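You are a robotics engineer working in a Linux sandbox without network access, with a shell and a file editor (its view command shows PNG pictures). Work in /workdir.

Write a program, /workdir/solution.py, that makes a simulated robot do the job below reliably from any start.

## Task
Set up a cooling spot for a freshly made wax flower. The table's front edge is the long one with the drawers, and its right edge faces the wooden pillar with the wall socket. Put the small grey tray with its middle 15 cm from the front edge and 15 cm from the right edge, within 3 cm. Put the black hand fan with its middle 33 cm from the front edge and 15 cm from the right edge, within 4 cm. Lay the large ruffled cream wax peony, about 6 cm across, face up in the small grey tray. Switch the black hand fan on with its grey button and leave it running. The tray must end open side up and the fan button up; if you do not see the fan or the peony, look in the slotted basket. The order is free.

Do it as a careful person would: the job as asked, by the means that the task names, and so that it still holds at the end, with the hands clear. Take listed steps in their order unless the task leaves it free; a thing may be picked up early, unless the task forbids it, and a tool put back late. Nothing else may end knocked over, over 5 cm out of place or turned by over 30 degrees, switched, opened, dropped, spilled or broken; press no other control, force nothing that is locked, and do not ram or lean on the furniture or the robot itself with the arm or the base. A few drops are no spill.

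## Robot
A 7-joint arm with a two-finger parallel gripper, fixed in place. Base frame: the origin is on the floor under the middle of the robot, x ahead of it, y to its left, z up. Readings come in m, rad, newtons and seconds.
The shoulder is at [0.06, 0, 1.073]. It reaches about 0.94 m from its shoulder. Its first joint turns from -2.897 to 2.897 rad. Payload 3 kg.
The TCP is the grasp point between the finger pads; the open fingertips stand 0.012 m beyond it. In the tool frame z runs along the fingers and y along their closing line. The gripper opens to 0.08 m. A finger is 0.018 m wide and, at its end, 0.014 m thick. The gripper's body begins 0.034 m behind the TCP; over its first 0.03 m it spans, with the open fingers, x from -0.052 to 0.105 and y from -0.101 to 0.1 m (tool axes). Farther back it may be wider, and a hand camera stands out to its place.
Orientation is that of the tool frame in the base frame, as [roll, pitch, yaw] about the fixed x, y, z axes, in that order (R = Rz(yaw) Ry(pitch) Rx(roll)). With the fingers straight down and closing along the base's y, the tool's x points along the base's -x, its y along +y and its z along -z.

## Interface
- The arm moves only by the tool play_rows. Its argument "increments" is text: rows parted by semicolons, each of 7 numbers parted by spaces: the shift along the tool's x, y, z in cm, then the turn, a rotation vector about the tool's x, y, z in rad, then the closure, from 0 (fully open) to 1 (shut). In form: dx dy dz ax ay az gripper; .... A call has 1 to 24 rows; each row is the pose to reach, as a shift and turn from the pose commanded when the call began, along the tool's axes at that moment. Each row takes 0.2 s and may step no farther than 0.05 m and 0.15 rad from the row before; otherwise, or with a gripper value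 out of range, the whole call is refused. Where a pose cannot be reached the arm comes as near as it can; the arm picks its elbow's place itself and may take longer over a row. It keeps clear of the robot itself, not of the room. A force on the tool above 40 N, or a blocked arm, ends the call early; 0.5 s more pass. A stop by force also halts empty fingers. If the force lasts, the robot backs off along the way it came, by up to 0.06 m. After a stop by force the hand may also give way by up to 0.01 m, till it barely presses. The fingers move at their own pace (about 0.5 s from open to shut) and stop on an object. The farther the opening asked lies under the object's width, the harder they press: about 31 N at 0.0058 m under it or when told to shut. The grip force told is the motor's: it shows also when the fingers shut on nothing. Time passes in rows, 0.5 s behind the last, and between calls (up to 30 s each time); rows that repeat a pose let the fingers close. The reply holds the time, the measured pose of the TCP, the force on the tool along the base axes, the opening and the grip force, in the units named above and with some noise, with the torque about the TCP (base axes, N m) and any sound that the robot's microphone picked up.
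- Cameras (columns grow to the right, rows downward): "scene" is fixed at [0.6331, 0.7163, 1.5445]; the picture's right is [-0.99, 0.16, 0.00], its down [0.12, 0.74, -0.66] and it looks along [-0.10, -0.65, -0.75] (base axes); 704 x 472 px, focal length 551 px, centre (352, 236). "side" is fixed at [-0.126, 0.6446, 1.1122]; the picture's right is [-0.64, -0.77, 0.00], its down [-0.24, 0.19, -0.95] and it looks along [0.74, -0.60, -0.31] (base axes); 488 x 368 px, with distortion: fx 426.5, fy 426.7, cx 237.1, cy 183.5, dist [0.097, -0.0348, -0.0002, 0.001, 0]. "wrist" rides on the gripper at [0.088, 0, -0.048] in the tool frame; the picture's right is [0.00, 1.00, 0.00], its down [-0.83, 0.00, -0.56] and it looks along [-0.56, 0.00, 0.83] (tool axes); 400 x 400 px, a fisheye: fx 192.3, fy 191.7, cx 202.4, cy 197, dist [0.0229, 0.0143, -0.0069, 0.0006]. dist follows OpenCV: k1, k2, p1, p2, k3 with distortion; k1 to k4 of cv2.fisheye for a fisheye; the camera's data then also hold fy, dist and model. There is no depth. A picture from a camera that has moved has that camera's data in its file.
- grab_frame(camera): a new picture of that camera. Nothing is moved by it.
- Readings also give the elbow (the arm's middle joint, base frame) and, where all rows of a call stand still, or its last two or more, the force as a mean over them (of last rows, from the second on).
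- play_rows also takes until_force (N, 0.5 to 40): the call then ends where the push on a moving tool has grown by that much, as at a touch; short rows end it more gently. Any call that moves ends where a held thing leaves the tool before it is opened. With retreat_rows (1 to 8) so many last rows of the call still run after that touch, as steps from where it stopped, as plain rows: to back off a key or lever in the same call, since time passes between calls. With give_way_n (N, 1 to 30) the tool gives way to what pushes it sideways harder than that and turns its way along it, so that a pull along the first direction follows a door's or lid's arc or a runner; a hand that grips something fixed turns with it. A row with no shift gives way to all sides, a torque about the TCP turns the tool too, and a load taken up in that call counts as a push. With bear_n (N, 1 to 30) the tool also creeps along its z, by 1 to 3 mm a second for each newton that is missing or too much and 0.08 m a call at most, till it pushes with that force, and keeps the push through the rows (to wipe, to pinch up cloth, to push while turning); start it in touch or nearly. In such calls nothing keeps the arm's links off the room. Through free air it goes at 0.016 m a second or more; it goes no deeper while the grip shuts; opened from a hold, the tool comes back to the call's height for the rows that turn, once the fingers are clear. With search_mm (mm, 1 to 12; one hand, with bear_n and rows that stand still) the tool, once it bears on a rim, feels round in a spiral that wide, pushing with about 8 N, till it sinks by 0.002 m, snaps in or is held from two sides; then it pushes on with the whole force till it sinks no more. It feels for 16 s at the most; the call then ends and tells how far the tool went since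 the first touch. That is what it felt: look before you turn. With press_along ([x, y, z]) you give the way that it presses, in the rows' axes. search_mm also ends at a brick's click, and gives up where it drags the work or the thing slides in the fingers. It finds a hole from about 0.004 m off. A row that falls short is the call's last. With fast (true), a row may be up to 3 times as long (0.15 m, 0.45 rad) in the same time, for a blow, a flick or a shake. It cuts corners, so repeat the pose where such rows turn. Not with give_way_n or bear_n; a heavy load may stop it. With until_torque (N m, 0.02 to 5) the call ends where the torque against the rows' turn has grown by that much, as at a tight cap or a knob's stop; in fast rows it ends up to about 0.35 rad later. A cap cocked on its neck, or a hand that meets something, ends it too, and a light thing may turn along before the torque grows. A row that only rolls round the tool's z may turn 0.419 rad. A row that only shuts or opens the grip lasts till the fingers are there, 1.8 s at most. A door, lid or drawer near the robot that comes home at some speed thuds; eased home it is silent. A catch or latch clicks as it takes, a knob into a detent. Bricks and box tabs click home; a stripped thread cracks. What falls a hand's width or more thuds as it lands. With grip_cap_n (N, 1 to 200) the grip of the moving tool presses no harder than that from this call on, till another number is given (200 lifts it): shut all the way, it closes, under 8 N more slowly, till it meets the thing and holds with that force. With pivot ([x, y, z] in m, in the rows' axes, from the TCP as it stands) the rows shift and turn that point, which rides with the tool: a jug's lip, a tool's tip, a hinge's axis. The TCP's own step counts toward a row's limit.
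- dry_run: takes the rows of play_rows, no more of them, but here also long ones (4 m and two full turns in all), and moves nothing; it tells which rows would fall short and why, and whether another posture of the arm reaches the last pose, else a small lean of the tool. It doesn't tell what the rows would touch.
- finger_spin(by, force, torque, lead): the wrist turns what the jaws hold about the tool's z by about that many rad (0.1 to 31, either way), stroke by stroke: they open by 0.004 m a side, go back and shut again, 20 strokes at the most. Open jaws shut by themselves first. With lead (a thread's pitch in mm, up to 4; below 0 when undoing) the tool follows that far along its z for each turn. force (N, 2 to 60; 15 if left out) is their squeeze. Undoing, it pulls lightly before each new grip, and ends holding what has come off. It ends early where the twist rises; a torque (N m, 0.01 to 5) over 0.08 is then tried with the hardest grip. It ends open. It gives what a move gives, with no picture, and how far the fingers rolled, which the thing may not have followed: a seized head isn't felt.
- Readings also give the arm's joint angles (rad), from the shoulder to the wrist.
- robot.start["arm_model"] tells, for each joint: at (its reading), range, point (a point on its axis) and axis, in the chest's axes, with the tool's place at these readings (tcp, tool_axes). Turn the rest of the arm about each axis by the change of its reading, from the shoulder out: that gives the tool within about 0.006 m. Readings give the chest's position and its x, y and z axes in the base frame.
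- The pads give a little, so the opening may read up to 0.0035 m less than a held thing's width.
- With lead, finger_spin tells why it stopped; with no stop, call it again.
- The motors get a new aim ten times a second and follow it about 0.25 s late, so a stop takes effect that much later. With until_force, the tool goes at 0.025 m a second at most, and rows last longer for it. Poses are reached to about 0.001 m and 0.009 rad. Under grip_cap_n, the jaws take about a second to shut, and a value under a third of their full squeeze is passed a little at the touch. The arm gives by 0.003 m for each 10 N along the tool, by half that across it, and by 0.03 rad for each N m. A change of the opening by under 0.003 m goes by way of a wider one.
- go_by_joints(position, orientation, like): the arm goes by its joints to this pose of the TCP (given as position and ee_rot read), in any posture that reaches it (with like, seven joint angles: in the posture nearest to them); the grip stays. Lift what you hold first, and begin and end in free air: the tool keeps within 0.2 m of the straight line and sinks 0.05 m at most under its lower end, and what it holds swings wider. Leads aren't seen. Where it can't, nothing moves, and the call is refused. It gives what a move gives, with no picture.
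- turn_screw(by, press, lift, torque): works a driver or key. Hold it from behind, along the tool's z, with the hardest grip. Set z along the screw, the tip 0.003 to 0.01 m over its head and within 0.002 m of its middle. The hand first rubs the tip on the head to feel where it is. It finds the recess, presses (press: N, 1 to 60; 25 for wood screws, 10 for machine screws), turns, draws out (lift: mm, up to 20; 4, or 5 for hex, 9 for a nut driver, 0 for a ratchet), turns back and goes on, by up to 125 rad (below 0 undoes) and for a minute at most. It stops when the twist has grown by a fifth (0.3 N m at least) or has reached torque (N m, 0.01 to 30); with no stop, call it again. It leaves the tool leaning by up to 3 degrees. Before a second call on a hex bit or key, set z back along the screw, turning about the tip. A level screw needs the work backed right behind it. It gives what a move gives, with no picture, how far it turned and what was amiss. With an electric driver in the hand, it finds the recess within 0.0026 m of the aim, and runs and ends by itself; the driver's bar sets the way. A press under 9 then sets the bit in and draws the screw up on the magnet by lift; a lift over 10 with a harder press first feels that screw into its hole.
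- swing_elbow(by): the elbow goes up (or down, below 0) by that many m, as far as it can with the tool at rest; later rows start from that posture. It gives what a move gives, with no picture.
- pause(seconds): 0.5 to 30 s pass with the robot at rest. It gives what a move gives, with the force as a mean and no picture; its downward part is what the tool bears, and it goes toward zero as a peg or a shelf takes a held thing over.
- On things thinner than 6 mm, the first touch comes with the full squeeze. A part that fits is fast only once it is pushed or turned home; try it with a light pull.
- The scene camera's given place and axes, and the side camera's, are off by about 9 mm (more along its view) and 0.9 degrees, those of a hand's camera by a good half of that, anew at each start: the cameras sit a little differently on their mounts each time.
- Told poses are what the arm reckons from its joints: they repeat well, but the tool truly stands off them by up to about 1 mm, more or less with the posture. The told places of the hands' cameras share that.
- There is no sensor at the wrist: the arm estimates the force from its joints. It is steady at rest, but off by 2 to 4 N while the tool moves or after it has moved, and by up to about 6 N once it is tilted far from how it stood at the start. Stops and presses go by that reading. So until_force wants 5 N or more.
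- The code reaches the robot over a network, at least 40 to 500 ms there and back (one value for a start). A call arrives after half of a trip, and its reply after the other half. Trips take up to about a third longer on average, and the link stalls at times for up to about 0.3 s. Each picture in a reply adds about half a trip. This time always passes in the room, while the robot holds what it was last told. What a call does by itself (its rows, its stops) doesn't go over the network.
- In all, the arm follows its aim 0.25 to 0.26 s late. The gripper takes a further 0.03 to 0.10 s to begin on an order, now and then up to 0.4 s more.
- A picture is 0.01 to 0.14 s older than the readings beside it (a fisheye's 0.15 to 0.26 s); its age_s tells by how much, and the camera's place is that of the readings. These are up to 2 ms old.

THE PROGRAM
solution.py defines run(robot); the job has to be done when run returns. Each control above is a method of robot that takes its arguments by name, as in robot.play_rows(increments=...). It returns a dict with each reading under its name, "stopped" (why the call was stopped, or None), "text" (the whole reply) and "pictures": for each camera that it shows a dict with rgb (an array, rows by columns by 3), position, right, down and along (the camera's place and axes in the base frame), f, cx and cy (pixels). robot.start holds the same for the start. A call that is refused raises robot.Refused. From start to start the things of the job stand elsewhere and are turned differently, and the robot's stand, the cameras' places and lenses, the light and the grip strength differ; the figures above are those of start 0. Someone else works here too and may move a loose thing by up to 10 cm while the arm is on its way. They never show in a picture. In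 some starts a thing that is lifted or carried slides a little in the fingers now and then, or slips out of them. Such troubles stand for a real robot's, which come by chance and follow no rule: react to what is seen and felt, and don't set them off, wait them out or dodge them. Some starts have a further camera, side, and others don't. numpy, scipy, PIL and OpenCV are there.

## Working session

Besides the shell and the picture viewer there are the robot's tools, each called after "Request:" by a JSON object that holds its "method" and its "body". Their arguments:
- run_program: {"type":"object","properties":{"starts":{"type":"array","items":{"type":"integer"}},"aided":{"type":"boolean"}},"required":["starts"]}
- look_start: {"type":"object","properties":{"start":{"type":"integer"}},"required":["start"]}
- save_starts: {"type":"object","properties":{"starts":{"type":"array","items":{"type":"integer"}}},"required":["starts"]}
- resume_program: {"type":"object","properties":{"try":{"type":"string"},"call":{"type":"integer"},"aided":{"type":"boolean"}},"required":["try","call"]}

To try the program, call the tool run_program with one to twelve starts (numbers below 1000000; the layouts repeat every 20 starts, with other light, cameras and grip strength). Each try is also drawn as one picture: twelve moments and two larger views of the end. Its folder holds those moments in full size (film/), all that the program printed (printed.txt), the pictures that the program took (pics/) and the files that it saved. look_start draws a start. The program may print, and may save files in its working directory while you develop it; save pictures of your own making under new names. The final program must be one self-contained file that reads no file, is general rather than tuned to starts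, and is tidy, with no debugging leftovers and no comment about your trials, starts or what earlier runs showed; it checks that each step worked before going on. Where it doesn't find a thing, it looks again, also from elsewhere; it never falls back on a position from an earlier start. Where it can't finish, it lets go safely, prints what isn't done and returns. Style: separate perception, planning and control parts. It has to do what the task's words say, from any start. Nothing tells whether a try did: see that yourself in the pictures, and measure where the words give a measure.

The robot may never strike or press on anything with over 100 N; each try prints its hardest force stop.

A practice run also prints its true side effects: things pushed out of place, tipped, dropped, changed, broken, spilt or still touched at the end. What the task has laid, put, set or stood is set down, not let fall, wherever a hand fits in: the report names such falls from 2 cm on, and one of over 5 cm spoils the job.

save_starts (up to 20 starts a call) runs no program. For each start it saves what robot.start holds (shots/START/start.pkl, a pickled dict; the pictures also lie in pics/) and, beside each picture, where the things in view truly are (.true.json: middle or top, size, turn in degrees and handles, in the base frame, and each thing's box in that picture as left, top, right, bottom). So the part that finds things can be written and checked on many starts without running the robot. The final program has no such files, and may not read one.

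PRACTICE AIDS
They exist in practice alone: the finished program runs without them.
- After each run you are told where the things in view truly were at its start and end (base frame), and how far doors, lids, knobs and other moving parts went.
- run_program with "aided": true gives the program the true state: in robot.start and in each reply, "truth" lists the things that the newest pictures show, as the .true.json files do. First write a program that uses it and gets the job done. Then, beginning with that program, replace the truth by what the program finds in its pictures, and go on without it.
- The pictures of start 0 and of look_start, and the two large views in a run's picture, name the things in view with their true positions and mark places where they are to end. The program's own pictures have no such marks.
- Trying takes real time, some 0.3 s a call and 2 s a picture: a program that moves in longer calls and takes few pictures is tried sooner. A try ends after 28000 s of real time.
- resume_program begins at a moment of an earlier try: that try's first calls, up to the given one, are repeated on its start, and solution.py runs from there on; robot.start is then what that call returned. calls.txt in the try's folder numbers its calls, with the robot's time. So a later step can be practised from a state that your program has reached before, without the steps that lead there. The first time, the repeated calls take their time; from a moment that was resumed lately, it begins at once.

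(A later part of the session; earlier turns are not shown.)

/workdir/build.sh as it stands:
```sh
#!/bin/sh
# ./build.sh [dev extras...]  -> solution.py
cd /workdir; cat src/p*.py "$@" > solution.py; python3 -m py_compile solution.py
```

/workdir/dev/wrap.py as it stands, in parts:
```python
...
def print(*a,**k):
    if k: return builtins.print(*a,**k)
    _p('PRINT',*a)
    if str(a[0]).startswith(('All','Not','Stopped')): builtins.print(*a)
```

```bash
cd /workdir && cat src/p2_plan.py src/p3_ctrl.py
```

```text
# ======================================================================================
# Planning
# ======================================================================================

class World:
    """What is known of the table and the things on it."""

    def __init__(self, table):
        self.table = table
        self.things = {}
        self.clutter = np.zeros(CELLS.shape[:2], bool)
        self.clutter_distance = np.ones(CELLS.shape[:2])

    def note_clutter(self, marks):
        off_the_edges = CELLS[..., :2].min(-1) > 0.02
        self.clutter = np.where(np.isnan(marks), self.clutter, marks > 0) & off_the_edges
        if self.clutter.any():
            self.clutter_distance = ndimage.distance_transform_edt(~self.clutter) * CELL

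    def note_lifted(self, name):
        """Take a thing off the table; a peony in the tray goes with the tray."""
        if name == "tray" and self.in_tray(self.things["peony"].origin):
            del self.things["peony"]
        del self.things[name]

    def note_released(self, frame):
        """Take what was lifted to have come to rest under where the hand last had it."""
        height = TABLE_HEIGHT + (BASKET_FILL - 0.01) * self.in_basket(frame.origin)
        for name in SHAPES:
            self.things.setdefault(name, Frame.level([*frame.origin[:2], height], frame.yaw))

    def has_room_for(self, name, frame):
        """Whether a thing can really be there: neither under the table top, nor high over it."""
        return -0.015 < frame.to_base(SHAPES[name])[:, 2].min() - TABLE_HEIGHT < 0.1

    def in_tray(self, point):
        return outline_distance(self.things["tray"].to_local(point), TRAY_SIZE, TRAY_CORNER) < 0

    def in_basket(self, point):
        return outline_distance(self.things["basket"].to_local(point), BASKET_SIZE, BASKET_CORNER) < 0

    def clearance(self, points, ignore=()):
        """The least distance of the points from all known obstacles."""
        on_table = self.table.to_local(points)
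        found = [box_distance(on_table, (PARTITION_X, -0.01, -0.1),
                              (PARTITION_X + 0.2, 2.0, PARTITION_HEIGHT))]
        beside = ndimage.map_coordinates(self.clutter_distance, on_table[:, :2].T / CELL, order=1, cval=1)
        found.append(column_distance(beside, on_table[:, 2] - CLUTTER_HEIGHT))
        if "table" not in ignore:
            found.append(on_table[:, 2])
        for name, frame in self.things.items():
            if name not in ignore:
                found += self._distances(name, frame.to_local(points), "fill" not in ignore)
        return min(distances.min() for distances in found)

    @staticmethod
    def _distances(name, points, filled):
        x, y, z = points.T
        if name == "fan":
            return [column_distance(np.hypot(x - HEAD_X, y) - HEAD_RADIUS, np.maximum(-z, z - HEAD_HEIGHT)),
                    box_distance(points, (HANDLE_END, -HANDLE_WIDTH / 2, 0),
                                 (HEAD_X, HANDLE_WIDTH / 2, BUTTON[2]))]
        if name == "peony":
            return [column_distance(np.hypot(x, y) - PEONY_RADIUS, np.maximum(-z, z - PEONY_HEIGHT))]
        size, corner, wall, floor = {"basket": (BASKET_SIZE, BASKET_CORNER, BASKET_WALL, BASKET_FILL),
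                                     "tray": (TRAY_SIZE, TRAY_CORNER, TRAY_WALL, TRAY_FLOOR)}[name]
        beside = outline_distance(points, size, corner)
        walls = column_distance(np.maximum(beside, -wall - beside), z - size[2])
        return [walls, column_distance(beside, z - floor)] if filled else [walls]


class Reach:
    """Which hand poses the arm can take."""

    def __init__(self, start):
        model = start["arm_model"]
        joints = np.array(model["point"])
        chest = Frame(start["chest position"], np.transpose(start["chest axes"]))
        self.shoulder = chest.to_base(joints[1])
        self.length = np.linalg.norm(joints[3] - joints[1]) + np.linalg.norm(joints[5] - joints[3])
        wrist = np.array(model["tcp"]) - joints[5]
        self.wrist_behind = abs(wrist @ model["axis"][6])
        self.wrist_aside = np.sqrt(wrist @ wrist - self.wrist_behind ** 2)
        self.middle_twist = np.mean(model["range"][6])

    def _wrist(self, pose):
        """The wrist's distance from the shoulder, along the fingers and across them."""
        along = tool_frame(pose).axes[:, 2]
        out = pose[:3] - self.wrist_behind * along - self.shoulder
        return out @ along, np.linalg.norm(np.cross(out, along)) - self.wrist_aside

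    def spare(self, pose):
        """How far the arm is from being stretched out."""
        return self.length - np.hypot(*self._wrist(pose))

    def strain(self, pose):
        """How far the wrist has to bend back from an easy posture."""
        along, across = self._wrist(pose)
        bend = np.arctan2(across, along) - np.arccos(min(np.hypot(along, across) / self.length, 1))
        return max(0.0, 0.2 - bend)

    def easy_yaw(self, point):
        """The hand's yaw that leaves the last joint in the middle of its range."""
        out = point[:3] - self.shoulder
        return np.arctan2(out[1], out[0]) - self.middle_twist

    def unwound(self, point, yaw):
        return self.easy_yaw(point) + wrap(yaw - self.easy_yaw(point))

    def allows(self, pose):
        return self.spare(pose) > 0.005 and abs(pose[3] - self.easy_yaw(pose)) < 2.3


class Grip:
    """The poses that lead from above a thing to its grip, and the jaws' settings.

    `held` is the gripped thing's frame in the tool's; `load` is the room that it takes, as points.
    """

    def __init__(self, name, way, held, gap, widths, squeeze):
        self.name, self.way, self.held = name, way, held
        self.gap, self.widths, self.squeeze = gap, widths, squeeze
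        self.load = held.to_base(SHAPES[name])
        if name == "fan" and abs(overhang := held.to_base(HEAD_MIDDLE)[0]) > 0.04:
            # Held by its handle, the fan may swing head down between the pads.
            swings = Rotation.from_rotvec(np.outer(angles(0, 90, 15), [0, -np.sign(overhang), 0]))
            self.load = np.vstack([swing.apply(self.load) for swing in swings])

    def holds(self, gap):
        return self.widths[0] < gap < self.widths[1]

    def load_height(self, pose):
        """How high over the table the load's lowest point is."""
        return tool_frame(pose).to_base(self.load)[:, 2].min() - TABLE_HEIGHT


def seated(tool, thing, middle):
    """A round thing's frame in the tool's, once the jaws have centred it and squared it up."""
    held = tool.inverse() @ thing
    axis = held.axes[:, 2]
    axes = Rotation.align_vectors([axis * [1, 0, 1]], [axis])[0].as_matrix() @ held.axes
    return Frame(held.to_base(middle) * [1, 0, 1] - axes @ middle, axes)


def resting_lean(held):
    """The hand's lean that stands a held thing upright or, with a jaw on its top, lays it on its side."""
    upward = held.axes[:, 2]
    if abs(upward[1]) > 0.7:
        upward = -np.sign(held.axes[2, 1]) * held.axes[:, 1]
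    return np.arctan2(-upward[0], -upward[2])


def tilt_left(held):
    """How much of a held thing's tilt the hand cannot take out by leaning over the table."""
    lean = resting_lean(held)
    return max(0.0, lean - 0.65, -1.0 - lean)


def sight_point(name, frame):
    """The point at which the camera aims to measure a thing: the middle of its top."""
    shape = frame.to_base(SHAPES[name])
    height = np.clip(shape[:, 2].max() - 0.015 - TABLE_HEIGHT, 0.02, 0.07)
    return np.r_[shape.mean(0)[:2], TABLE_HEIGHT + height]


def tip_drop(lean):
    """How far the lowest corner of a finger stands under the TCP."""
    return FINGERTIP * np.cos(lean) + FINGER_WIDTH / 2 * abs(np.sin(lean))


def head_holds(fan):
    """Holds from above across the fan's head: a cost, the tool's frame, the fan's in it, and the width."""
    frames, middle = [fan] if fan.tilt > 0.1 else [], (HEAD_MIDDLE + HEAD_TOP) / 2
    if fan.tilt < 0.4:
        frames.append(Frame.level(fan.to_base(middle), fan.yaw) @ Frame.level(-middle))
    for frame, turn, lean in itertools.product(frames, angles(0, 350, 10), angles(-180, 176, 4)):
        if (frame @ tool_frame([0, 0, 0, turn, 0, lean])).tilt < 2.1:
            continue
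        heights = [BUTTON[2] + 0.004 + tip_drop(lean)] if abs(lean) < 1.2 else [0.014, 0.035, 0.039, 0.044]
        for height, short in itertools.product(heights, (0, 0.007)):
            tool = frame @ tool_frame([HEAD_X, 0, height, turn, 0, lean]) @ Frame.level(-short * UP)
            cost = np.cos(turn) ** 2 + 200 * short + 50 * abs(height - HEAD_MIDDLE[2])
            yield cost, tool, seated(tool, fan, middle), 2 * HEAD_RADIUS


def handle_holds(fan):
    """The like across its handle, well away from the button. The hand may be a little askew."""
    for x, roll, turn, lean in itertools.product((-0.025, -0.045, -0.067), angles(0, 270, 90), (0, np.pi),
                                                 angles(-40, 40, 10)):
        handle = Frame([x, 0, HANDLE_HEIGHT / 2], Rotation.from_euler("x", roll).as_matrix())
        square = tool_frame([0, 0, tip_drop(lean) - 0.007, turn, 0, lean])
        for skew in angles(-27, 27, 9):
            tool = fan @ handle.moved([0, 0, 0, skew, 0, 0]) @ square
            if tool.tilt > 2.1:
                yield 25 + 5 * abs(skew) - 50 * x, tool, (handle @ square).inverse(), (
                    HANDLE_WIDTH if abs(np.cos(roll)) > 0.5 else HANDLE_HEIGHT)


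class Planner:
    """Chooses hand poses and routes that the arm reaches and that keep clear of the room."""

    def __init__(self, world, reach, arm_reaches):
        self.world, self.reach, self.arm_reaches = world, reach, arm_reaches
        self.failed_poses = []

    def body_margin(self, pose, ignore=()):
        return self.world.clearance(tool_frame(pose).to_base(HAND_BODY), ignore)

    def finger_margin(self, pose, gap, ignore=()):
        return self.world.clearance(tool_frame(pose).to_base(finger_points(gap)), ("fill", "table", *ignore))

    def jaw_margin(self, pose, gap, name):
        """How far other things stay from the space through which the jaws shut on this one."""
        swept = box_points((-FINGER_WIDTH / 2, -gap / 2, FINGERTIP), (FINGER_WIDTH / 2, gap / 2, FINGERTIP), 0.003)
        return self.world.clearance(tool_frame(pose).to_base(swept), ("fill", "table", name))

    def pose_at(self, point, yaw, lean=0.0, roll=0.0):
        return np.r_[point, self.reach.unwound(point, yaw), roll, lean]

    def _comfort_cost(self, pose, start, margin):
        """Low for a roomy pose in easy reach that needs little turning and has not failed before."""
        repeats = sum(np.exp(-np.linalg.norm((pose - failed) * [40, 40, 40, 3, 3, 3]))
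                      for failed in self.failed_poses)
        return (300 * max(0.0, 0.012 - margin) + 60 * max(0.0, 0.03 - self.reach.spare(pose)) + 4 * repeats
                + 0.5 * abs(pose[5]) + 0.2 * abs(pose[3] - start[3]) + self.reach.strain(pose))

    def _best(self, options, what):
        """Of rows of a cost, a pose and further notes, the cheapest whose pose the arm reaches."""
        for option in sorted(options, key=score)[:25]:
            if self.arm_reaches(option[1]):
                return option[1:] if len(option) > 2 else option[1]
        raise NoWay(f"no clear way to {what}")

    def route(self, start, goal, gap, load=None):
        """Poses that lead to the goal. A `load`, given as points in tool axes, is carried low."""
        table = self.world.table
        points = np.vstack([HAND_BODY, finger_points(gap)] + ([] if load is None else [load]))

        def margin(pose):
            return self.world.clearance(tool_frame(pose).to_base(points))

        def clear_height(pose):
            wanted = min([0.018] + [room - 0.002 + 0.15 * level_distance(pose, end) for end, room in ends])
            while (lacking := wanted - margin(pose)) > 0:
                pose = shifted(pose, (lacking + 0.002) * UP)
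            return pose[2]

        def drawn_back(pose, distance):
            excess = table.to_local(pose[:3])[0] - PARTITION_X + distance
            return shifted(pose, -max(0.0, excess) * table.axes[:, 0])

        ends, ways = [(start, margin(start)), (goal, margin(goal))], []
        for distance in (0, 0.15, 0.22):
            corners = [drawn_back(start, distance), drawn_back(goal, distance), goal]
            poses = np.array([start, *subdivided(start, corners, 0.012, 0.06)])
            if load is not None:
                poses[1:-1, 2] = min(start[2], goal[2])
            heights = np.array([clear_height(pose) for pose in poses])
            apart = abs(np.subtract.outer(*[np.arange(len(poses))] * 2))
            poses[:, 2] = (heights - 0.012 * np.maximum(apart - 1, 0)).max(1)
            if min(map(self.reach.spare, poses)) > min(0.0, self.reach.spare(start) - 0.005):
                ways.append(np.array([start, *poses[:-1:2], poses[-1], goal]))
        if not ways:
            raise NoWay("no clear way to get there")
        return list(min(ways, key=lambda way: abs(np.diff(way[:, :3], axis=0) * [1, 1, 2]).sum())[1:])

    def view(self, point, offset, start):
        """A pose in which the hand's camera looks down at the point, from an offset in table axes."""
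        table, options = self.world.table, []
        for back, turn, lean in itertools.product((0, 0.03, 0.06, 0.1, 0.15), angles(0, 330, 30),
                                                  (0, -0.25, -0.5)):
            eye = point + table.axes @ np.subtract(offset, [back, 0, 0])
            pose = self.pose_at(eye, table.yaw + turn, lean)
            pose[:3] -= tool_frame(pose).axes @ CAMERA_MOUNT.origin
            ray = unit((tool_frame(pose) @ CAMERA_MOUNT).to_local(point))
            off_middle = np.arccos(ray @ unit(np.array([0, -0.3, 1])))
            cost = 6 * back + off_middle + 0.25 * abs(pose[3] - start[3]) + self.reach.strain(pose)
            if off_middle < 0.5 and self.reach.allows(pose) and self.body_margin(pose) > 0.03:
                if self.world.clearance(tool_frame(pose).to_base(finger_points(FULL_GAP))) > 0.02:
                    options.append((cost, pose))
        return self._best(options, "look there")

    def grip(self, name, start):
        plan = {"tray": self._tray_grip, "fan": self._fan_grip, "peony": self._peony_grip}[name]
        return plan(self.world.things[name], start)

    def _tray_grip(self, tray, start):
        """Across the tray's width or, where a finger has no room beside it, on one of its walls."""
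        length, width, _ = TRAY_SIZE
        holds = [(30 * abs(x), x, 0, 0, width) for x in (0, -0.012, 0.012, -0.024, 0.024)]
        for side in (-0.5, 0.5):
            holds += [(2.0, 0, side * (width - TRAY_WALL), 0, TRAY_WALL),
                      (2.5, side * (length - TRAY_WALL), 0, np.pi / 2, TRAY_WALL)]
        options = []
        for (cost, x, y, yaw, span), turn, lean in itertools.product(holds, (0, np.pi), (0, -0.25)):
            pose = self.pose_at(tray.to_base([x, y, 0.004 + tip_drop(lean)]), tray.yaw + yaw + turn, lean)
            margin = min(self.body_margin(pose), self.finger_margin(pose, span + 0.012, ["tray"]) + 0.003)
            if margin > 0.004 and self.reach.allows(pose):
                options.append((cost + self._comfort_cost(pose, start, margin + 0.004), pose, span))
        pose, span = self._best(options, "grip the tray")
        return Grip("tray", [shifted(pose, 0.07 * UP), shifted(pose, 0.03 * UP), pose],
                    tool_frame(pose).inverse() @ tray, span + 0.012, (span - 0.004, span + 0.004), 20)

    def _fan_grip(self, fan, start):
        """So that the fan can be laid button up: across its head or, for want of room, its handle."""
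        options, holds = [], [*head_holds(fan), *handle_holds(fan)]
        for (cost, tool, held, span), slack in itertools.product(holds, (0.019, 0.011)):
            pose, gap = hand_pose(tool, self.reach.easy_yaw(tool.origin)), span + slack
            if not self.reach.allows(pose) or (body := self.body_margin(pose)) < 0.003:
                continue
            rise = unit(UP - tool.axes[2, 1] * tool.axes[:, 1])
            fingers = min(self.finger_margin(shifted(pose, back * rise), gap) for back in (0, 0.012, 0.024))
            if fingers > 0.002 and self.jaw_margin(pose, gap, "fan") > 0:
                cost += self._comfort_cost(pose, start, min(body, fingers + 0.008)) + 30 * tilt_left(held)
                options.append((cost - 60 * slack, pose, rise, held, span, gap))
        pose, rise, held, span, gap = self._best(options, "grip the fan")
        near = shifted(pose, 0.028 * rise)
        return Grip("fan", [shifted(near, 0.037 * UP), near, pose], held, gap, (span - 0.009, span + 0.005), 200)

    def _peony_grip(self, peony, start):
        """Across the peony's widest part. Where a finger has no room, it first nudges the peony aside."""
        widest, options, gap = peony.to_base(PEONY_WIDEST_AT * UP), [], 0.062
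        for depth in self._peony_depths(widest, peony.tilt):
            for turn, lean in itertools.product(angles(0, 345, 15) + self.world.table.yaw, angles(-42, 36, 6)):
                middle = self.pose_at(widest + (tip_drop(lean) - depth) * UP, turn, lean)
                pose = self._with_room_for_fingers(middle, gap) if self.reach.allows(middle) else None
                if pose is not None and (margin := self.body_margin(pose, ["peony"])) > 0.003:
                    tool = tool_frame(middle)
                    held, askew = seated(tool, peony, PEONY_WIDEST_AT * UP), tool.axes[:, 1] @ peony.axes[:, 2]
                    cost = self._comfort_cost(pose, start, margin) + (80 * level_distance(pose, middle)) ** 2
                    options.append((cost + 20 * askew ** 2 + 15 * tilt_left(held), pose, middle, held))
            if options:
                break
        pose, middle, held = self._best(options, "grip the peony")
        way = [shifted(middle, 0.075 * UP), shifted(middle, 0.035 * UP)]
        if level_distance(middle, pose) > 0.003:
            over = next((rise for rise in np.outer(np.arange(0, 0.024, 0.002), UP)
                         if self.finger_margin(shifted(middle, rise), gap, ["peony"]) > 0.002), 0.024 * UP)
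            beyond = 0.009 * unit(pose[:3] - middle[:3])
            way += [shifted(middle, over), shifted(pose, over + beyond), shifted(pose, over)]
        return Grip("peony", way + [pose], held, gap, (0.025, 0.052), 15)

    def _peony_depths(self, widest, tilt):
        """How far the fingertips may go under the widest part, best first.

        After a miss they stay higher, since they may have caught what the peony lies on.
        """
        misses = sum(level_distance(failed, widest) < 0.03 for failed in self.failed_poses)
        floor = TABLE_HEIGHT + TRAY_FLOOR * self.world.in_tray(widest)
        depths = (0.01, 0.006, 0.003) if tilt > 0.1 else (0.0065, 0.002, -0.003)
        return np.minimum(np.roll(depths, -misses), widest[2] - floor - 0.0015)

    def _with_room_for_fingers(self, middle, gap):
        """The nearest pose along the jaws' line in which both fingers have room, or None."""
        for nudge in sorted(np.arange(-8, 9) * 0.003, key=abs):
            pose = shifted(middle, nudge * tool_frame(middle).axes[:, 1])
            if min(self.finger_margin(pose, gap, ["peony"]), self.jaw_margin(pose, gap, "peony")) > 0.004:
                return pose
        return None

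    def rake(self, start):
        """Two poses between which the shut fingertips draw the fan's handle away from the partition."""
        table, options = self.world.table, []
        handle = self.world.things["fan"].to_base([HANDLE_END + 0.025, 0, HANDLE_HEIGHT / 2]) + 0.007 * UP
        for behind, turn, lean in itertools.product((0.028, 0.033, 0.04), (0, np.pi), angles(-40, 40, 5)):
            pose = self.pose_at(handle + table.axes @ [behind, 0, tip_drop(lean)], table.yaw + turn, lean)
            margin = min(self.body_margin(pose), self.finger_margin(pose, 0) + 0.001)
            if margin > 0.003 and self.reach.allows(pose):
                options.append((self._comfort_cost(pose, start, margin), pose))
        pose = self._best(options, "get at the fan")
        return pose, shifted(pose, -0.055 * table.axes[:, 0])

    def free_spot(self):
        """A roomy place on the table, well in from its edges."""
        spots = self.world.table.to_base(box_points((0.14, 0.15, 0), (0.33, 0.3, 0), 0.015))
        return max(spots, key=lambda spot: self.world.clearance(spot[None], ["table"]))

    def set_down(self, grip, goal, start):
        """The pose that rests the held thing on the goal, as near to upright as the hand can lean."""
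        name, lean, options = grip.name, resting_lean(grip.held), []
        ignore = ["table", "tray"] if name == "peony" else ["table"]
        for turn in angles(0, 350, 10) + self.world.table.yaw:
            for tilt in np.arange(0, abs(lean) + 0.01, 0.04):
                pose = self.pose_at(goal, turn, lean - np.sign(lean) * tilt)
                shape = (tool_frame(pose) @ grip.held).to_base(SHAPES[name])
                room_to_topple = np.clip(0.1 * (tilt - 0.8), 0, 0.02)
                middle = (shape.min(0) + shape.max(0)) / 2 if tilt else (tool_frame(pose) @ grip.held).origin
                shift = goal - [*middle[:2], shape[:, 2].min() - room_to_topple]
                pose = shifted(pose, shift)
                margin, room = self.body_margin(pose), self.world.clearance(shape + shift, ignore)
                if min(margin, room) > 0.003 and self.reach.allows(pose):
                    cost = self._comfort_cost(pose, start, margin) + 20 * max(0.0, 0.05 - room) + 30 * tilt
                    if name == "peony" and not tilt:
                        cost += 4 * abs(np.cos(pose[3] - self.world.things["tray"].yaw))
                    options.append((cost, pose))
                    break
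        return self._best(options, f"set the {name} down")

    def press(self, start):
        """The pose in which the shut fingertips just touch the fan's button."""
        fan, options = self.world.things["fan"], []
        point = fan.to_base(np.add(BUTTON, [-0.002, 0, FINGERTIP]))
        for turn in (0, np.pi):
            pose = self.pose_at(point, fan.yaw + turn)
            margin = self.body_margin(pose)
            if margin > 0.003 and self.reach.allows(pose):
                options.append((self._comfort_cost(pose, start, margin) + turn / 3, pose))
        return self._best(options, "press the button")


# ======================================================================================
# Control
# ======================================================================================

class Arm:
    """Straight moves and grips by way of play_rows."""

    MAX_ROWS, MAX_TURN = 24, 0.12

    def __init__(self, robot):
        self.robot = robot
        self.reading = robot.start
        self.aim = self.tool
        joints = self.reading["joint angles"]
        self.yaw = joints[0] + joints[2] - joints[4] - joints[6]
        self.asked_gap = min(self.gap, FULL_GAP)
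        self.clicks = 0

    @property
    def tool(self):
        turn = Rotation.from_euler("xyz", self.reading["ee_rot"])
        return Frame(self.reading["position"], turn.as_matrix())

    @property
    def pose(self):
        return hand_pose(self.aim, self.yaw)

    @property
    def gap(self):
        return self.reading["finger_gap"]

    def _rows(self, poses):
        closure = 1 - self.asked_gap / FULL_GAP
        steps = [self.aim.step_to(tool_frame(pose)) * [100, 100, 100, 1, 1, 1] for pose in poses]
        return ";".join(" ".join(f"{value:.4f}" for value in (*step, closure)) for step in steps)

    def reaches(self, pose):
        rows = self._rows(np.linspace(self.pose, pose, 13)[1:])
        return "short by" not in self.robot.dry_run(increments=rows)["text"]

    def _play(self, poses, **options):
        self.reading = self.robot.play_rows(increments=self._rows(poses), **options)
        self.clicks += "click" in str(self.reading.get("heard", ""))
        tool = self.tool
        errors = [tool_frame(pose).step_to(tool) for pose in poses]
        if self.reading["stopped"] or np.linalg.norm(errors[-1][:3]) > 0.008:
            self.aim = tool
            self.yaw = poses[np.argmin(np.linalg.norm(errors, axis=1))][3]
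            return self.reading["stopped"] or "the arm fell short"
        self.aim, self.yaw = tool_frame(poses[-1]).moved(errors[-1] / 2), poses[-1][3]
        return None

    def follow(self, way, step, settle=0, **options):
        """Go through the poses at `step` per row; give the reason if the move ended early."""
        poses = subdivided(self.pose, way, step, self.MAX_TURN) + [way[-1]] * settle
        for part in np.array_split(poses, -(-len(poses) // self.MAX_ROWS)):
            stopped = self._play(part, **options)
            if stopped:
                return stopped
        return None

    def move(self, *way, step=0.035, settle=0):
        stopped = self.follow(way, step, settle)
        if stopped:
            raise Trouble(stopped)

    def feel(self, *way, step=0.002, force=6):
        """Move slowly; give the reason if a touch or anything else ended the move."""
        return self.follow(way, step, until_force=force)

    def set_gap(self, gap, squeeze=200):
        self.asked_gap = float(np.clip(gap, 0, FULL_GAP))
        self._play([self.pose] * 3, grip_cap_n=squeeze)
```

```bash
cd /workdir && cat src/p4_job.py
```

```text
# ======================================================================================
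# The job
# ======================================================================================

class Scout:
    """Carries the hand's camera about and keeps the picture of the world up to date."""

    # Hand poses over the table's corner. They differ in all three angles, for the calibration.
    SURVEY = [(0.22, 0.25, 0.24, 0.0, 0.0, 0.35), (0.3, 0.22, 0.2, 0.3, 0.35, -0.4),
              (0.26, 0.14, 0.22, 1.2, 0.0, 0.3), (0.32, 0.22, 0.2, 1.7, -0.3, -0.45),
              (0.26, 0.28, 0.2, 2.7, 0.3, -0.2), (0.36, 0.15, 0.2, 3.1, 0.0, -0.45)]
    EYE_OFFSETS = [(0, 0.05, 0.17), (-0.06, 0, 0.16), (0, -0.05, 0.17)]
    SEARCH_SPOTS = [(0.46, 0.14, 0.06), (0.2, 0.14, 0.06), (0.2, 0.4, 0.06), (0.46, 0.4, 0.06),
                    (0.36, 0.2, 0.04)]
    MOST_LOOKS = 12

    def __init__(self, robot, arm):
        self.robot, self.arm = robot, arm
        self.calibration, self.reach = Calibration(), Reach(robot.start)
        self.load = None
        self.world = World(self._find_table())
        self.plan = Planner(self.world, self.reach, arm.reaches)

    def go(self, pose, **options):
        self.arm.move(*self.plan.route(self.arm.pose, pose, self.arm.gap, self.load), **options)

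    def stand_back(self):
        """Take the hand to an easy pose from which it sees the whole cooling spot."""
        table = self.world.table
        self.go(self.plan.pose_at(table.to_base([0.24, 0.08, 0.2]), table.yaw + np.pi / 2, -0.25), settle=3)

    def snap(self):
        parts = np.split(finger_points(self.arm.gap), 2) + ([] if self.load is None else [self.load])
        picture = self.robot.grab_frame(camera="wrist")["pictures"]["wrist"]
        view = View(picture, [self.arm.tool.to_base(part) for part in parts])
        self.calibration.correct([view])
        return view

    def _find_table(self):
        """Look until the view from over the table's corner bears out where it was taken to be."""
        views, last = [View(self.robot.start["pictures"]["scene"])], None
        for turn in (1.0, -2.0, 0.5, 1.0, -0.5, 0.0):
            views.append(self.snap())
            table, pose = find_table(views), self.arm.pose
            if table and last and np.linalg.norm(last.step_to(table) * [1, 1, 1, 0, 0, 0.3]) < 0.06:
                return table
            if table:
                over = table.to_base([0.16, 0.14, PARTITION_HEIGHT + 0.05])
                pose = np.r_[over, self.reach.unwound(over, table.yaw), 0, -0.2]
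            else:
                pose = pose + [0, 0, 0.03, turn, 0, 0]
            self.arm.move(pose, settle=2)
            last = table
        raise Lost("the table was not found")

    def _views_from(self, poses):
        views = []
        for pose in poses:
            self.go(pose, settle=3)
            views.append(self.snap())
        self.calibration.learn(views)
        self.calibration.correct(views)
        return views

    def _look(self, point):
        return self._views_from(self.plan.view(point, offset, self.arm.pose) for offset in self.EYE_OFFSETS)

    def survey(self):
        """Calibrate the hand's camera, measure the table and the basket, and sight the other things."""
        world = self.world
        poses = [self.plan.pose_at(world.table.to_base([x, y, z]), world.table.yaw + yaw, lean, roll)
                 for x, y, z, yaw, roll, lean in self.SURVEY]
        views = self._views_from(filter(self.reach.allows, poses))
        world.table = refine_table(views, world.table)
        for name, finder in FINDERS.items():
            world.things[name] = finder.best(views[-3:], world.table)[1]
        self.locate("basket")
        self.calibration.correct(views)
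        world.table = refine_table(views, world.table)
        if table_quality(views, [world.table] * len(views)) < 0.15:
            raise Lost("the table's edges were not confirmed")

    def locate(self, name):
        """Measure a thing from close by. If it is not where it was, look all over the table."""
        world, visited = self.world, []
        frame = world.things[name]
        spots = [sight_point(name, frame), *world.table.to_base(self.SEARCH_SPOTS)]
        while spots and len(visited) < self.MOST_LOOKS:
            visited.append(spots.pop(0))
            try:
                views = self._look(visited[-1])
            except NoWay:
                continue
            quality, frame = FINDERS[name].find(views, world.table, frame)
            apart = np.linalg.norm(visited - sight_point(name, frame), axis=1)
            if not world.has_room_for(name, frame):
                continue
            if quality > 1 and apart[-1] < 0.05:
                self._note(name, frame, views)
                return frame
            if quality > 1 or (quality > 0.75 and apart.min() > 0.04):
                spots.insert(0, sight_point(name, frame))
        raise Lost(f"the {name} was not found")

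    def _note(self, name, frame, views):
        """Take down a thing's place and what the same views show round it."""
        world, basket = self.world, self.world.things["basket"]
        if name != "basket" and level_distance(frame.origin, basket.origin) < 0.15:
            quality, now = FINDERS["basket"].find(views, world.table, basket)
            if quality > 1 and level_distance(now.origin, basket.origin) > 0.003:
                world.things["basket"] = now
        world.things[name] = frame
        world.note_clutter(find_clutter(views, world.table, world.things))

    def still_there(self, name):
        return FINDERS[name].confirms(self.snap(), self.world.things[name])

    def fan_runs(self):
        fan = self.world.things["fan"]
        self.go(self.plan.view(fan.to_base(HEAD_TOP), 0.09 * UP, self.arm.pose))
        views = []
        for wait in (2.0, *np.linspace(0.5, 0.8, 7)):
            self.robot.pause(seconds=wait)
            views.append(self.snap())
        clicked_on = self.arm.clicks % 2
        return rotor_flicker(views, fan) > (0.009 if clicked_on else 0.018)


class Job:
    """The steps of the task. Each one looks first and acts only if something is left to do."""

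    ATTEMPTS, ROUNDS = 6, 4

    def __init__(self, robot):
        self.robot, self.arm = robot, Arm(robot)
        self.scout = Scout(robot, self.arm)
        self.world, self.plan = self.scout.world, self.scout.plan
        self.grip, self.doubted = None, None
        self.presses = 0

    def run(self, done):
        """Go round the steps until a whole round finds nothing to do. Note in `done` what is."""
        self.scout.survey()
        for _ in range(self.ROUNDS):
            attempts = []
            for goal, step in zip(done, (self.place_tray, self.place_fan, self.place_peony, self.start_fan)):
                done[goal] = False
                attempts.append(self._achieve(step))
                done[goal] = attempts[-1] < self.ATTEMPTS
            self.scout.stand_back()
            if not any(attempts) and all(map(self.scout.still_there, ("tray", "fan", "peony"))):
                return

    def _achieve(self, step):
        """Repeat a step until it finds its goal met; give the number of attempts that this took."""
        for attempt in range(self.ATTEMPTS):
            try:
                if step():
                    return attempt
            except (Trouble, self.robot.Refused) as trouble:
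                print(f"{step.__name__}: {trouble}")
                self.let_go()
                self.scout.stand_back()
        return self.ATTEMPTS

    def place_tray(self):
        goal, tray = self.world.table.to_base(TRAY_GOAL), self.scout.locate("tray")
        if level_distance(tray.origin, goal) < 0.015:
            return True
        self._move("tray", goal)
        return False

    def place_fan(self):
        goal, fan = self.world.table.to_base(FAN_GOAL), self.scout.locate("fan")
        if level_distance(fan.origin, goal) < 0.02 and fan.tilt < 0.08:
            return True
        self._move("fan", goal)
        return False

    def place_peony(self):
        peony, tray = self.scout.locate("peony"), self.world.things["tray"]
        x, y, z = tray.to_local(peony.origin)
        if abs(x) < 0.026 and abs(y) < 0.011 and z < TRAY_FLOOR + 0.004 and peony.tilt < 0.1:
            return True
        self._move("peony", tray.to_base(TRAY_FLOOR * UP))
        return False

    def start_fan(self):
        if self.presses > 1:
            self.robot.pause(seconds=30)  # a rotor that was switched off takes this long to stop
        if not self.place_fan():
            return False
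        if self.scout.fan_runs():
            return True
        self._press_button()
        return False

    def _move(self, name, goal):
        try:
            grip = self.plan.grip(name, self.arm.pose)
        except NoWay:
            if name != "fan":
                raise
            self._rake_fan()
        else:
            self._pick(grip)
            self._set_down(goal)

    def _check_place(self, name):
        """Make sure that a thing was not moved since it was measured, unless that was just settled."""
        place = self.world.things[name].origin
        settled = self.doubted is not None and level_distance(place, self.doubted) < 0.003
        if not settled and not self.scout.still_there(name):
            self.doubted = place
            return False
        return True

    def _hover(self, name, pose):
        self.scout.go(pose, settle=3)
        if not self._check_place(name):
            raise Trouble(f"the {name} is no longer seen where it was")

    def _rake_fan(self):
        """Make room for the hand round a fan that lies too near the partition to be gripped."""
        arm, (behind, ahead) = self.arm, self.plan.rake(self.arm.pose)
        self._hover("fan", shifted(behind, 0.07 * UP))
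        arm.set_gap(0)
        arm.move(shifted(behind, 0.03 * UP), step=0.015)
        if not arm.feel(behind):
            arm.feel(ahead, force=5)
        arm.move(shifted(arm.pose, 0.06 * UP), step=0.012)
        arm.set_gap(FULL_GAP)

    def _pick(self, grip):
        arm, name = self.arm, grip.name
        arm.set_gap(grip.gap)
        self._hover(name, grip.way[0])
        self.grip = grip
        self.plan.failed_poses.append(grip.way[-1])
        arm.move(grip.way[1], step=0.015)
        arm.feel(*grip.way[2:])
        if np.linalg.norm(arm.pose[:3] - grip.way[-1][:3]) > 0.006:
            raise Trouble(f"the fingers met something on their way to the {name}")
        arm.set_gap(0, grip.squeeze)
        if not grip.holds(arm.gap):
            raise Trouble(f"the fingers missed the {name}")
        self.plan.failed_poses.pop()
        self.scout.load = grip.load
        lift = 0.02
        if self.world.in_basket(self.world.things[name].origin):
            lift = max(lift, BASKET_SIZE[2] + 0.015 - grip.load_height(arm.pose))
        self.world.note_lifted(name)
        arm.move(shifted(arm.pose, lift * UP), step=0.008)

    def _set_down(self, goal):
        """Rest the held thing on the goal. If it cannot be stood upright, right it on a free spot."""
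        arm, grip = self.arm, self.grip
        pose = self.plan.set_down(grip, goal, arm.pose)
        upright = (tool_frame(pose) @ grip.held).tilt < 0.3
        if not upright:
            pose = self.plan.set_down(grip, self.plan.free_spot(), arm.pose)
        self.scout.go(shifted(pose, (0.018 + max(0.0, -grip.load_height(pose))) * UP), step=0.025, settle=3)
        if not grip.holds(arm.gap):
            raise Trouble(f"the {grip.name} slipped")
        if grip.name == "peony" and upright and not self._check_place("tray"):
            self._set_down(self.scout.locate("tray").to_base(TRAY_FLOOR * UP))
            return
        topples = abs(resting_lean(grip.held) - pose[5]) > 0.8
        for force in (5, 7):
            if arm.pose[2] > pose[2] + 0.003 and grip.holds(arm.gap):
                arm.feel(pose if topples else shifted(pose, -0.005 * UP), step=0.0012, force=force)
        self._release()

    def _release(self):
        arm, grip = self.arm, self.grip
        if self.scout.load is not None:
            self.world.note_released(arm.tool @ grip.held)
        if grip and arm.gap > 0.001:
            arm.set_gap(min(arm.gap + 0.01, grip.gap))
        self.grip = self.scout.load = None
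        arm.follow([shifted(arm.pose, 0.06 * UP)], 0.012)
        arm.set_gap(FULL_GAP)

    def let_go(self):
        """Lower what is still held until it rests, then draw the hand back."""
        arm = self.arm
        if self.scout.load is not None:
            arm.set_gap(0, self.grip.squeeze)
            if arm.gap > 0.001:
                arm.feel(shifted(arm.pose, (TABLE_HEIGHT - arm.pose[2]) * UP))
        if self.grip or arm.pose[2] < TABLE_HEIGHT + 0.1:
            self._release()

    def _press_button(self):
        arm, touch = self.arm, self.plan.press(self.arm.pose)
        self._hover("fan", shifted(touch, 0.08 * UP))
        arm.set_gap(0)
        arm.move(shifted(touch, 0.008 * UP), step=0.012)
        self.presses += 1
        arm.feel(shifted(touch, -0.008 * UP), step=0.001, force=min(5 + 2 * self.presses, 12))
        arm.move(shifted(touch, 0.08 * UP), step=0.02)
        arm.set_gap(FULL_GAP)


def run(robot):
    goals = ("the tray in its place", "the fan in its place", "the peony in the tray", "the fan running")
    done = dict.fromkeys(goals, False)
    try:
        Job(robot).run(done)
    except (Lost, Trouble, robot.Refused) as reason:
        print(f"Stopped: {reason}")
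    undone = [goal for goal in goals if not done[goal]]
    print("Not done: " + "; ".join(undone) if undone else "All done.")
```

```bash
cd /workdir && ./build.sh && awk 'length>110 {print FILENAME": "FNR": "length": "$0}' src/p*.py; sed -n 345,400p solution.py; python3 - <<'E'
import ast,re,collections
src=open('solution.py').read()
t=ast.parse(src)
names=set()
for n in ast.walk(t):
    if isinstance(n,(ast.FunctionDef,ast.ClassDef)): names.add(n.name)
    if isinstance(n,ast.Name) and isinstance(n.ctx,ast.Store): names.add(n.id)
    if isinstance(n,ast.Attribute) and isinstance(n.ctx,ast.Store): names.add(n.attr)
for n in sorted(names):
    if len(re.findall(r'\b'+n+r'\b',src))<2: print('unused',n)
E
grep -n '#' solution.py | grep -v '====' 
```

```text
src/p1c_find.py: 12: 111:         edges.append(np.min([TABLE_EDGES.agreements([view], [frame], width)[0] for width in (0.005, 0.03)], 0))
src/p1c_find.py: 62: 111:         return max(((match / max(1, level_distance(frame.origin, eye) / 0.2), frame) for match, frame in fits),
src/p1c_find.py: 90: 111:         match, middle = self._fit(views, level.moved(np.r_[0, 0, 0, turn]), (0.002, 0.002, 0.004, 0.3, 0.3, 0))
src/p1c_find.py: 102: 114:         backs = [fit @ Frame.level(shift) @ self.BACK_UP for _, fit in fits for shift in ring_points(0, 0.003, 6)]
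src/p2_plan.py: 214: 115:         swept = box_points((-FINGER_WIDTH / 2, -gap / 2, FINGERTIP), (FINGER_WIDTH / 2, gap / 2, FINGERTIP), 0.003)
src/p2_plan.py: 318: 113:         return Grip("fan", [shifted(near, 0.037 * UP), near, pose], held, gap, (span - 0.009, span + 0.005), 200)
src/p2_plan.py: 324: 111:             for turn, lean in itertools.product(angles(0, 345, 15) + self.world.table.yaw, angles(-42, 36, 6)):
src/p2_plan.py: 329: 111:                     held, askew = seated(tool, peony, PEONY_WIDEST_AT * UP), tool.axes[:, 1] @ peony.axes[:, 2]


def prism_ridges(corners, along, spacing=0.01):
    """Rows of a point on a prism's ridge and the normals of the two faces that meet there."""
    corners, along, rows = np.array(corners), np.array(along), []
    sides = np.roll(corners, -1, 0) - corners
    normals = unit(np.cross(sides, along))
    for corner, side, normal, last_normal in zip(corners, sides, normals, np.roll(normals, 1, 0)):
        for start, ridge, other in ((corner, side, -unit(along)), (corner + along, side, unit(along)),
                                    (corner, along, last_normal)):
            count = round(np.linalg.norm(ridge) / spacing)
            rows += [np.r_[start + (index + 0.5) / count * ridge, normal, other] for index in range(count)]
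    return np.array(rows)


class Pattern:
    """The edges that a thing shows in one tone, in its own axes.

    An edge is tested by two probes that lie `width` to either side of it.
    """

    def __init__(self, tone, contrast, *edges):
        self.tone, self.contrast = tone, contrast
        self.points, self.rising = np.hsplit(np.vstack(edges), 2)

    def probes(self, width):
        return np.array([self.points + width * self.rising, self.points - width * self.rising])

    def _agreement(self, high, low):
        rise = high - low
        return rise / (abs(rise) + self.contrast)

    def agreements(self, views, frames, width):
        probes = self.probes(width)
        points = np.stack([frame.to_base(probes) for frame in frames], 1)
        return np.hstack([self._agreement(*view.tone_at(self.tone, points)) for view in views])

    def match(self, views, frame, width):
        """How well the edges agree with the views, from -1 to 1. Up to half of them may be hidden."""
        found = self.agreements(views, [frame], width)
        return np.nansum(found) / max(np.isfinite(found).sum(), found.size / 2)

    def search(self, views, plane, size, step, yaws, count):
        """The best level frames on a plane, from its origin to `size` along its x and y."""
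        probes = self.probes(1.3 * step)
        border = int(np.linalg.norm(probes[..., :2], axis=-1).max() / step) + 2
        rows, columns = (np.array(size) / step).astype(int)
        grid = np.moveaxis(np.mgrid[-border:rows + border, -border:columns + border, :1], 0, -1)[:, :, 0]
        heights, layer_of = np.unique(probes[..., 2].round(3), return_inverse=True)
        totals = np.zeros((len(yaws), rows, columns), np.float32)
        for view in views:
            layers = [view.tone_at(self.tone, plane.to_base(grid * step + z * UP)) for z in heights]
            windows = np.lib.stride_tricks.sliding_window_view(np.array(layers), (rows, columns), (1, 2))
            for total, yaw in zip(totals, yaws):
                cells = (Frame.level(np.zeros(3), yaw).to_base(probes) / step + border).round().astype(int)
                for high, low in zip(*np.dstack([layer_of, cells[..., :2]])):
unused PARTITION_THICKNESS
unused __matmul__
15:# Sizes and geometry
18:# The table's frame stands on its front right corner: x runs away from the front edge,
19:# y away from the right edge.
26:# A thing's frame stands under its middle, with x along its length.
203:# Perception
668:# Planning
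791:            # Held by its handle, the fan may swing head down between the pads.
1078:# Control
1155:# The job
1161:    # Hand poses over the table's corner. They differ in all three angles, for the calibration.
1343:            self.robot.pause(seconds=30)  # a rotor that was switched off takes this long to stop
```

```bash
cd /workdir && cat show.sh; ls runs | tail -15; for s in 1014 1015; do d=$(ls -d runs/024_*$s); echo == $d; grep -v '^ ' $d/printed.txt | head -20 | cut -c1-200; done
```

```text
#!/bin/sh
# brief view of a try's log
grep -v '^  [0-9]' /workdir/runs/$1/out.txt | grep -v 'DRY\|^== look\|^   fit 3\|^== _release\|^== still\|^== fan_runs' | sed 's/ cal .*//' | cut -c1-170 | uniq
019_start1002
020_start46
021_start53
022_start46
023_start63
023_start68
023_start75
023_start77
024_start1013
024_start1014
024_start1015
024_start1016
024_start1017
024_start1018
024_start1019
== runs/024_start1014
All done.
== runs/024_start1015
All done.
```

```bash
cd /workdir && ./show.sh 024_start1014 | head -70; echo; ./show.sh 024_start1015 | head -70
```

```text
== _find_table
== survey
LOC basket [0.499 0.153 0.   ] yaw 90 tilt 0 err  
TABLE [0.334 0.107 0.76 ] 0.16296646797152947
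LOC tray [0.2 0.3 0. ] yaw 161 tilt 0 err  
== _pick
   fit 1 0.60 moved 0.8
PRINT place_tray: the fingers missed the tray
== let_go
LOC tray [0.119 0.303 0.   ] yaw 162 tilt 0 err  
== _pick
   fit 1 0.63 moved 0.4
== _set_down
   SETDOWN [ 0.483  0.257  0.776 -0.346  0.     0.   ] tilt 0
LOC tray [0.15  0.149 0.   ] yaw 159 tilt 0 err  
LOC fan [0.518 0.183 0.048] yaw 77 tilt 0 err  
== _pick
   fit 1 0.58 moved 0.6
== _set_down
   SETDOWN [ 0.696  0.296  0.8    2.446  0.    -0.909] tilt 0
LOC fan [ 0.33  0.15 -0.  ] yaw 50 tilt 0 err  
LOC peony [0.517 0.07  0.052] yaw -0 tilt 0 err  
== _pick
   fit 1 0.35 moved 0.7
== _set_down
   SETDOWN [0.484 0.257 0.777 1.225 0.    0.209] tilt 0
   fit 1 0.59 moved 1.1
LOC peony [0.149 0.149 0.004] yaw -0 tilt 0 err  
LOC fan [0.33 0.15 0.  ] yaw 50 tilt 0 err  
FLICKER 0.0019449915014464515
== _press_button
   fit 1 0.52 moved 0.2
LOC fan [ 0.33  0.15 -0.  ] yaw 50 tilt 0 err  
FLICKER 0.07949989369383285
LOC tray [0.15 0.15 0.  ] yaw 160 tilt 0 err  
LOC fan [0.33 0.15 0.  ] yaw 50 tilt 0 err  
LOC peony [0.149 0.149 0.003] yaw -0 tilt 0 err  
LOC fan [ 0.33  0.15 -0.  ] yaw 50 tilt 0 err  
FLICKER 0.07977939933759702
   fit 1 0.48 moved 0.3
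   fit 1 0.55 moved 1.4
   fit 1 0.40 moved 0.8
PRINT All done.
CPU 47.805651519

== _find_table
== survey
LOC basket [0.501 0.154 0.   ] yaw 90 tilt 0 err  
TABLE [0.281 0.058 0.76 ] -0.06897089710303742
LOC tray [0.206 0.289 0.   ] yaw 161 tilt 0 err  
== _pick
   fit 1 0.62 moved 0.6
== _set_down
   SETDOWN [0.431 0.208 0.776 2.791 0.    0.   ] tilt 0
LOC tray [0.15  0.151 0.   ] yaw 160 tilt 0 err  
LOC fan [0.521 0.185 0.049] yaw 77 tilt 0 err  
== _pick
   fit 1 0.47 moved 0.1
== _set_down
   SETDOWN [ 0.636  0.251  0.801 -0.35   0.     0.488] tilt 0
LOC fan [0.33  0.151 0.   ] yaw 60 tilt 1 err  
LOC peony [0.52  0.073 0.051] yaw 0 tilt 0 err  
== _pick
   fit 1 0.35 moved 2.5
== _set_down
   SETDOWN [0.431 0.209 0.778 1.221 0.    0.314] tilt 0
   fit 1 0.54 moved 1.4
LOC peony [0.153 0.152 0.004] yaw 0 tilt 0 err  
LOC fan [ 0.33  0.15 -0.  ] yaw 60 tilt 0 err  
FLICKER 0.00662163443816795
== _press_button
   fit 1 0.04 moved 12.9
PRINT start_fan: the fan is no longer seen where it was
== let_go
LOC fan [ 0.307  0.075 -0.   ] yaw 60 tilt 0 err  
== _pick
   fit 1 0.45 moved 1.4
== _set_down
   SETDOWN [ 0.602  0.257  0.798  3.14   0.    -0.006] tilt 0
LOC fan [ 0.331  0.151 -0.   ] yaw 98 tilt 1 err  
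FLICKER 0.002404059717325282
== _press_button
LOC fan [ 0.33   0.151 -0.   ] yaw 98 tilt 1 err  
FLICKER 0.07013582172167857
LOC tray [0.153 0.15  0.   ] yaw 160 tilt 0 err  
LOC fan [ 0.331  0.151 -0.   ] yaw 98 tilt 0 err  
LOC peony [0.153 0.152 0.004] yaw 0 tilt 0 err  
LOC fan [ 0.331  0.151 -0.   ] yaw 98 tilt 0 err  
FLICKER 0.06741072541451777
   fit 1 0.43 moved 1.5
   fit 1 0.41 moved 0.8
   fit 1 0.40 moved 0.9
PRINT All done.
CPU 60.817341879
```

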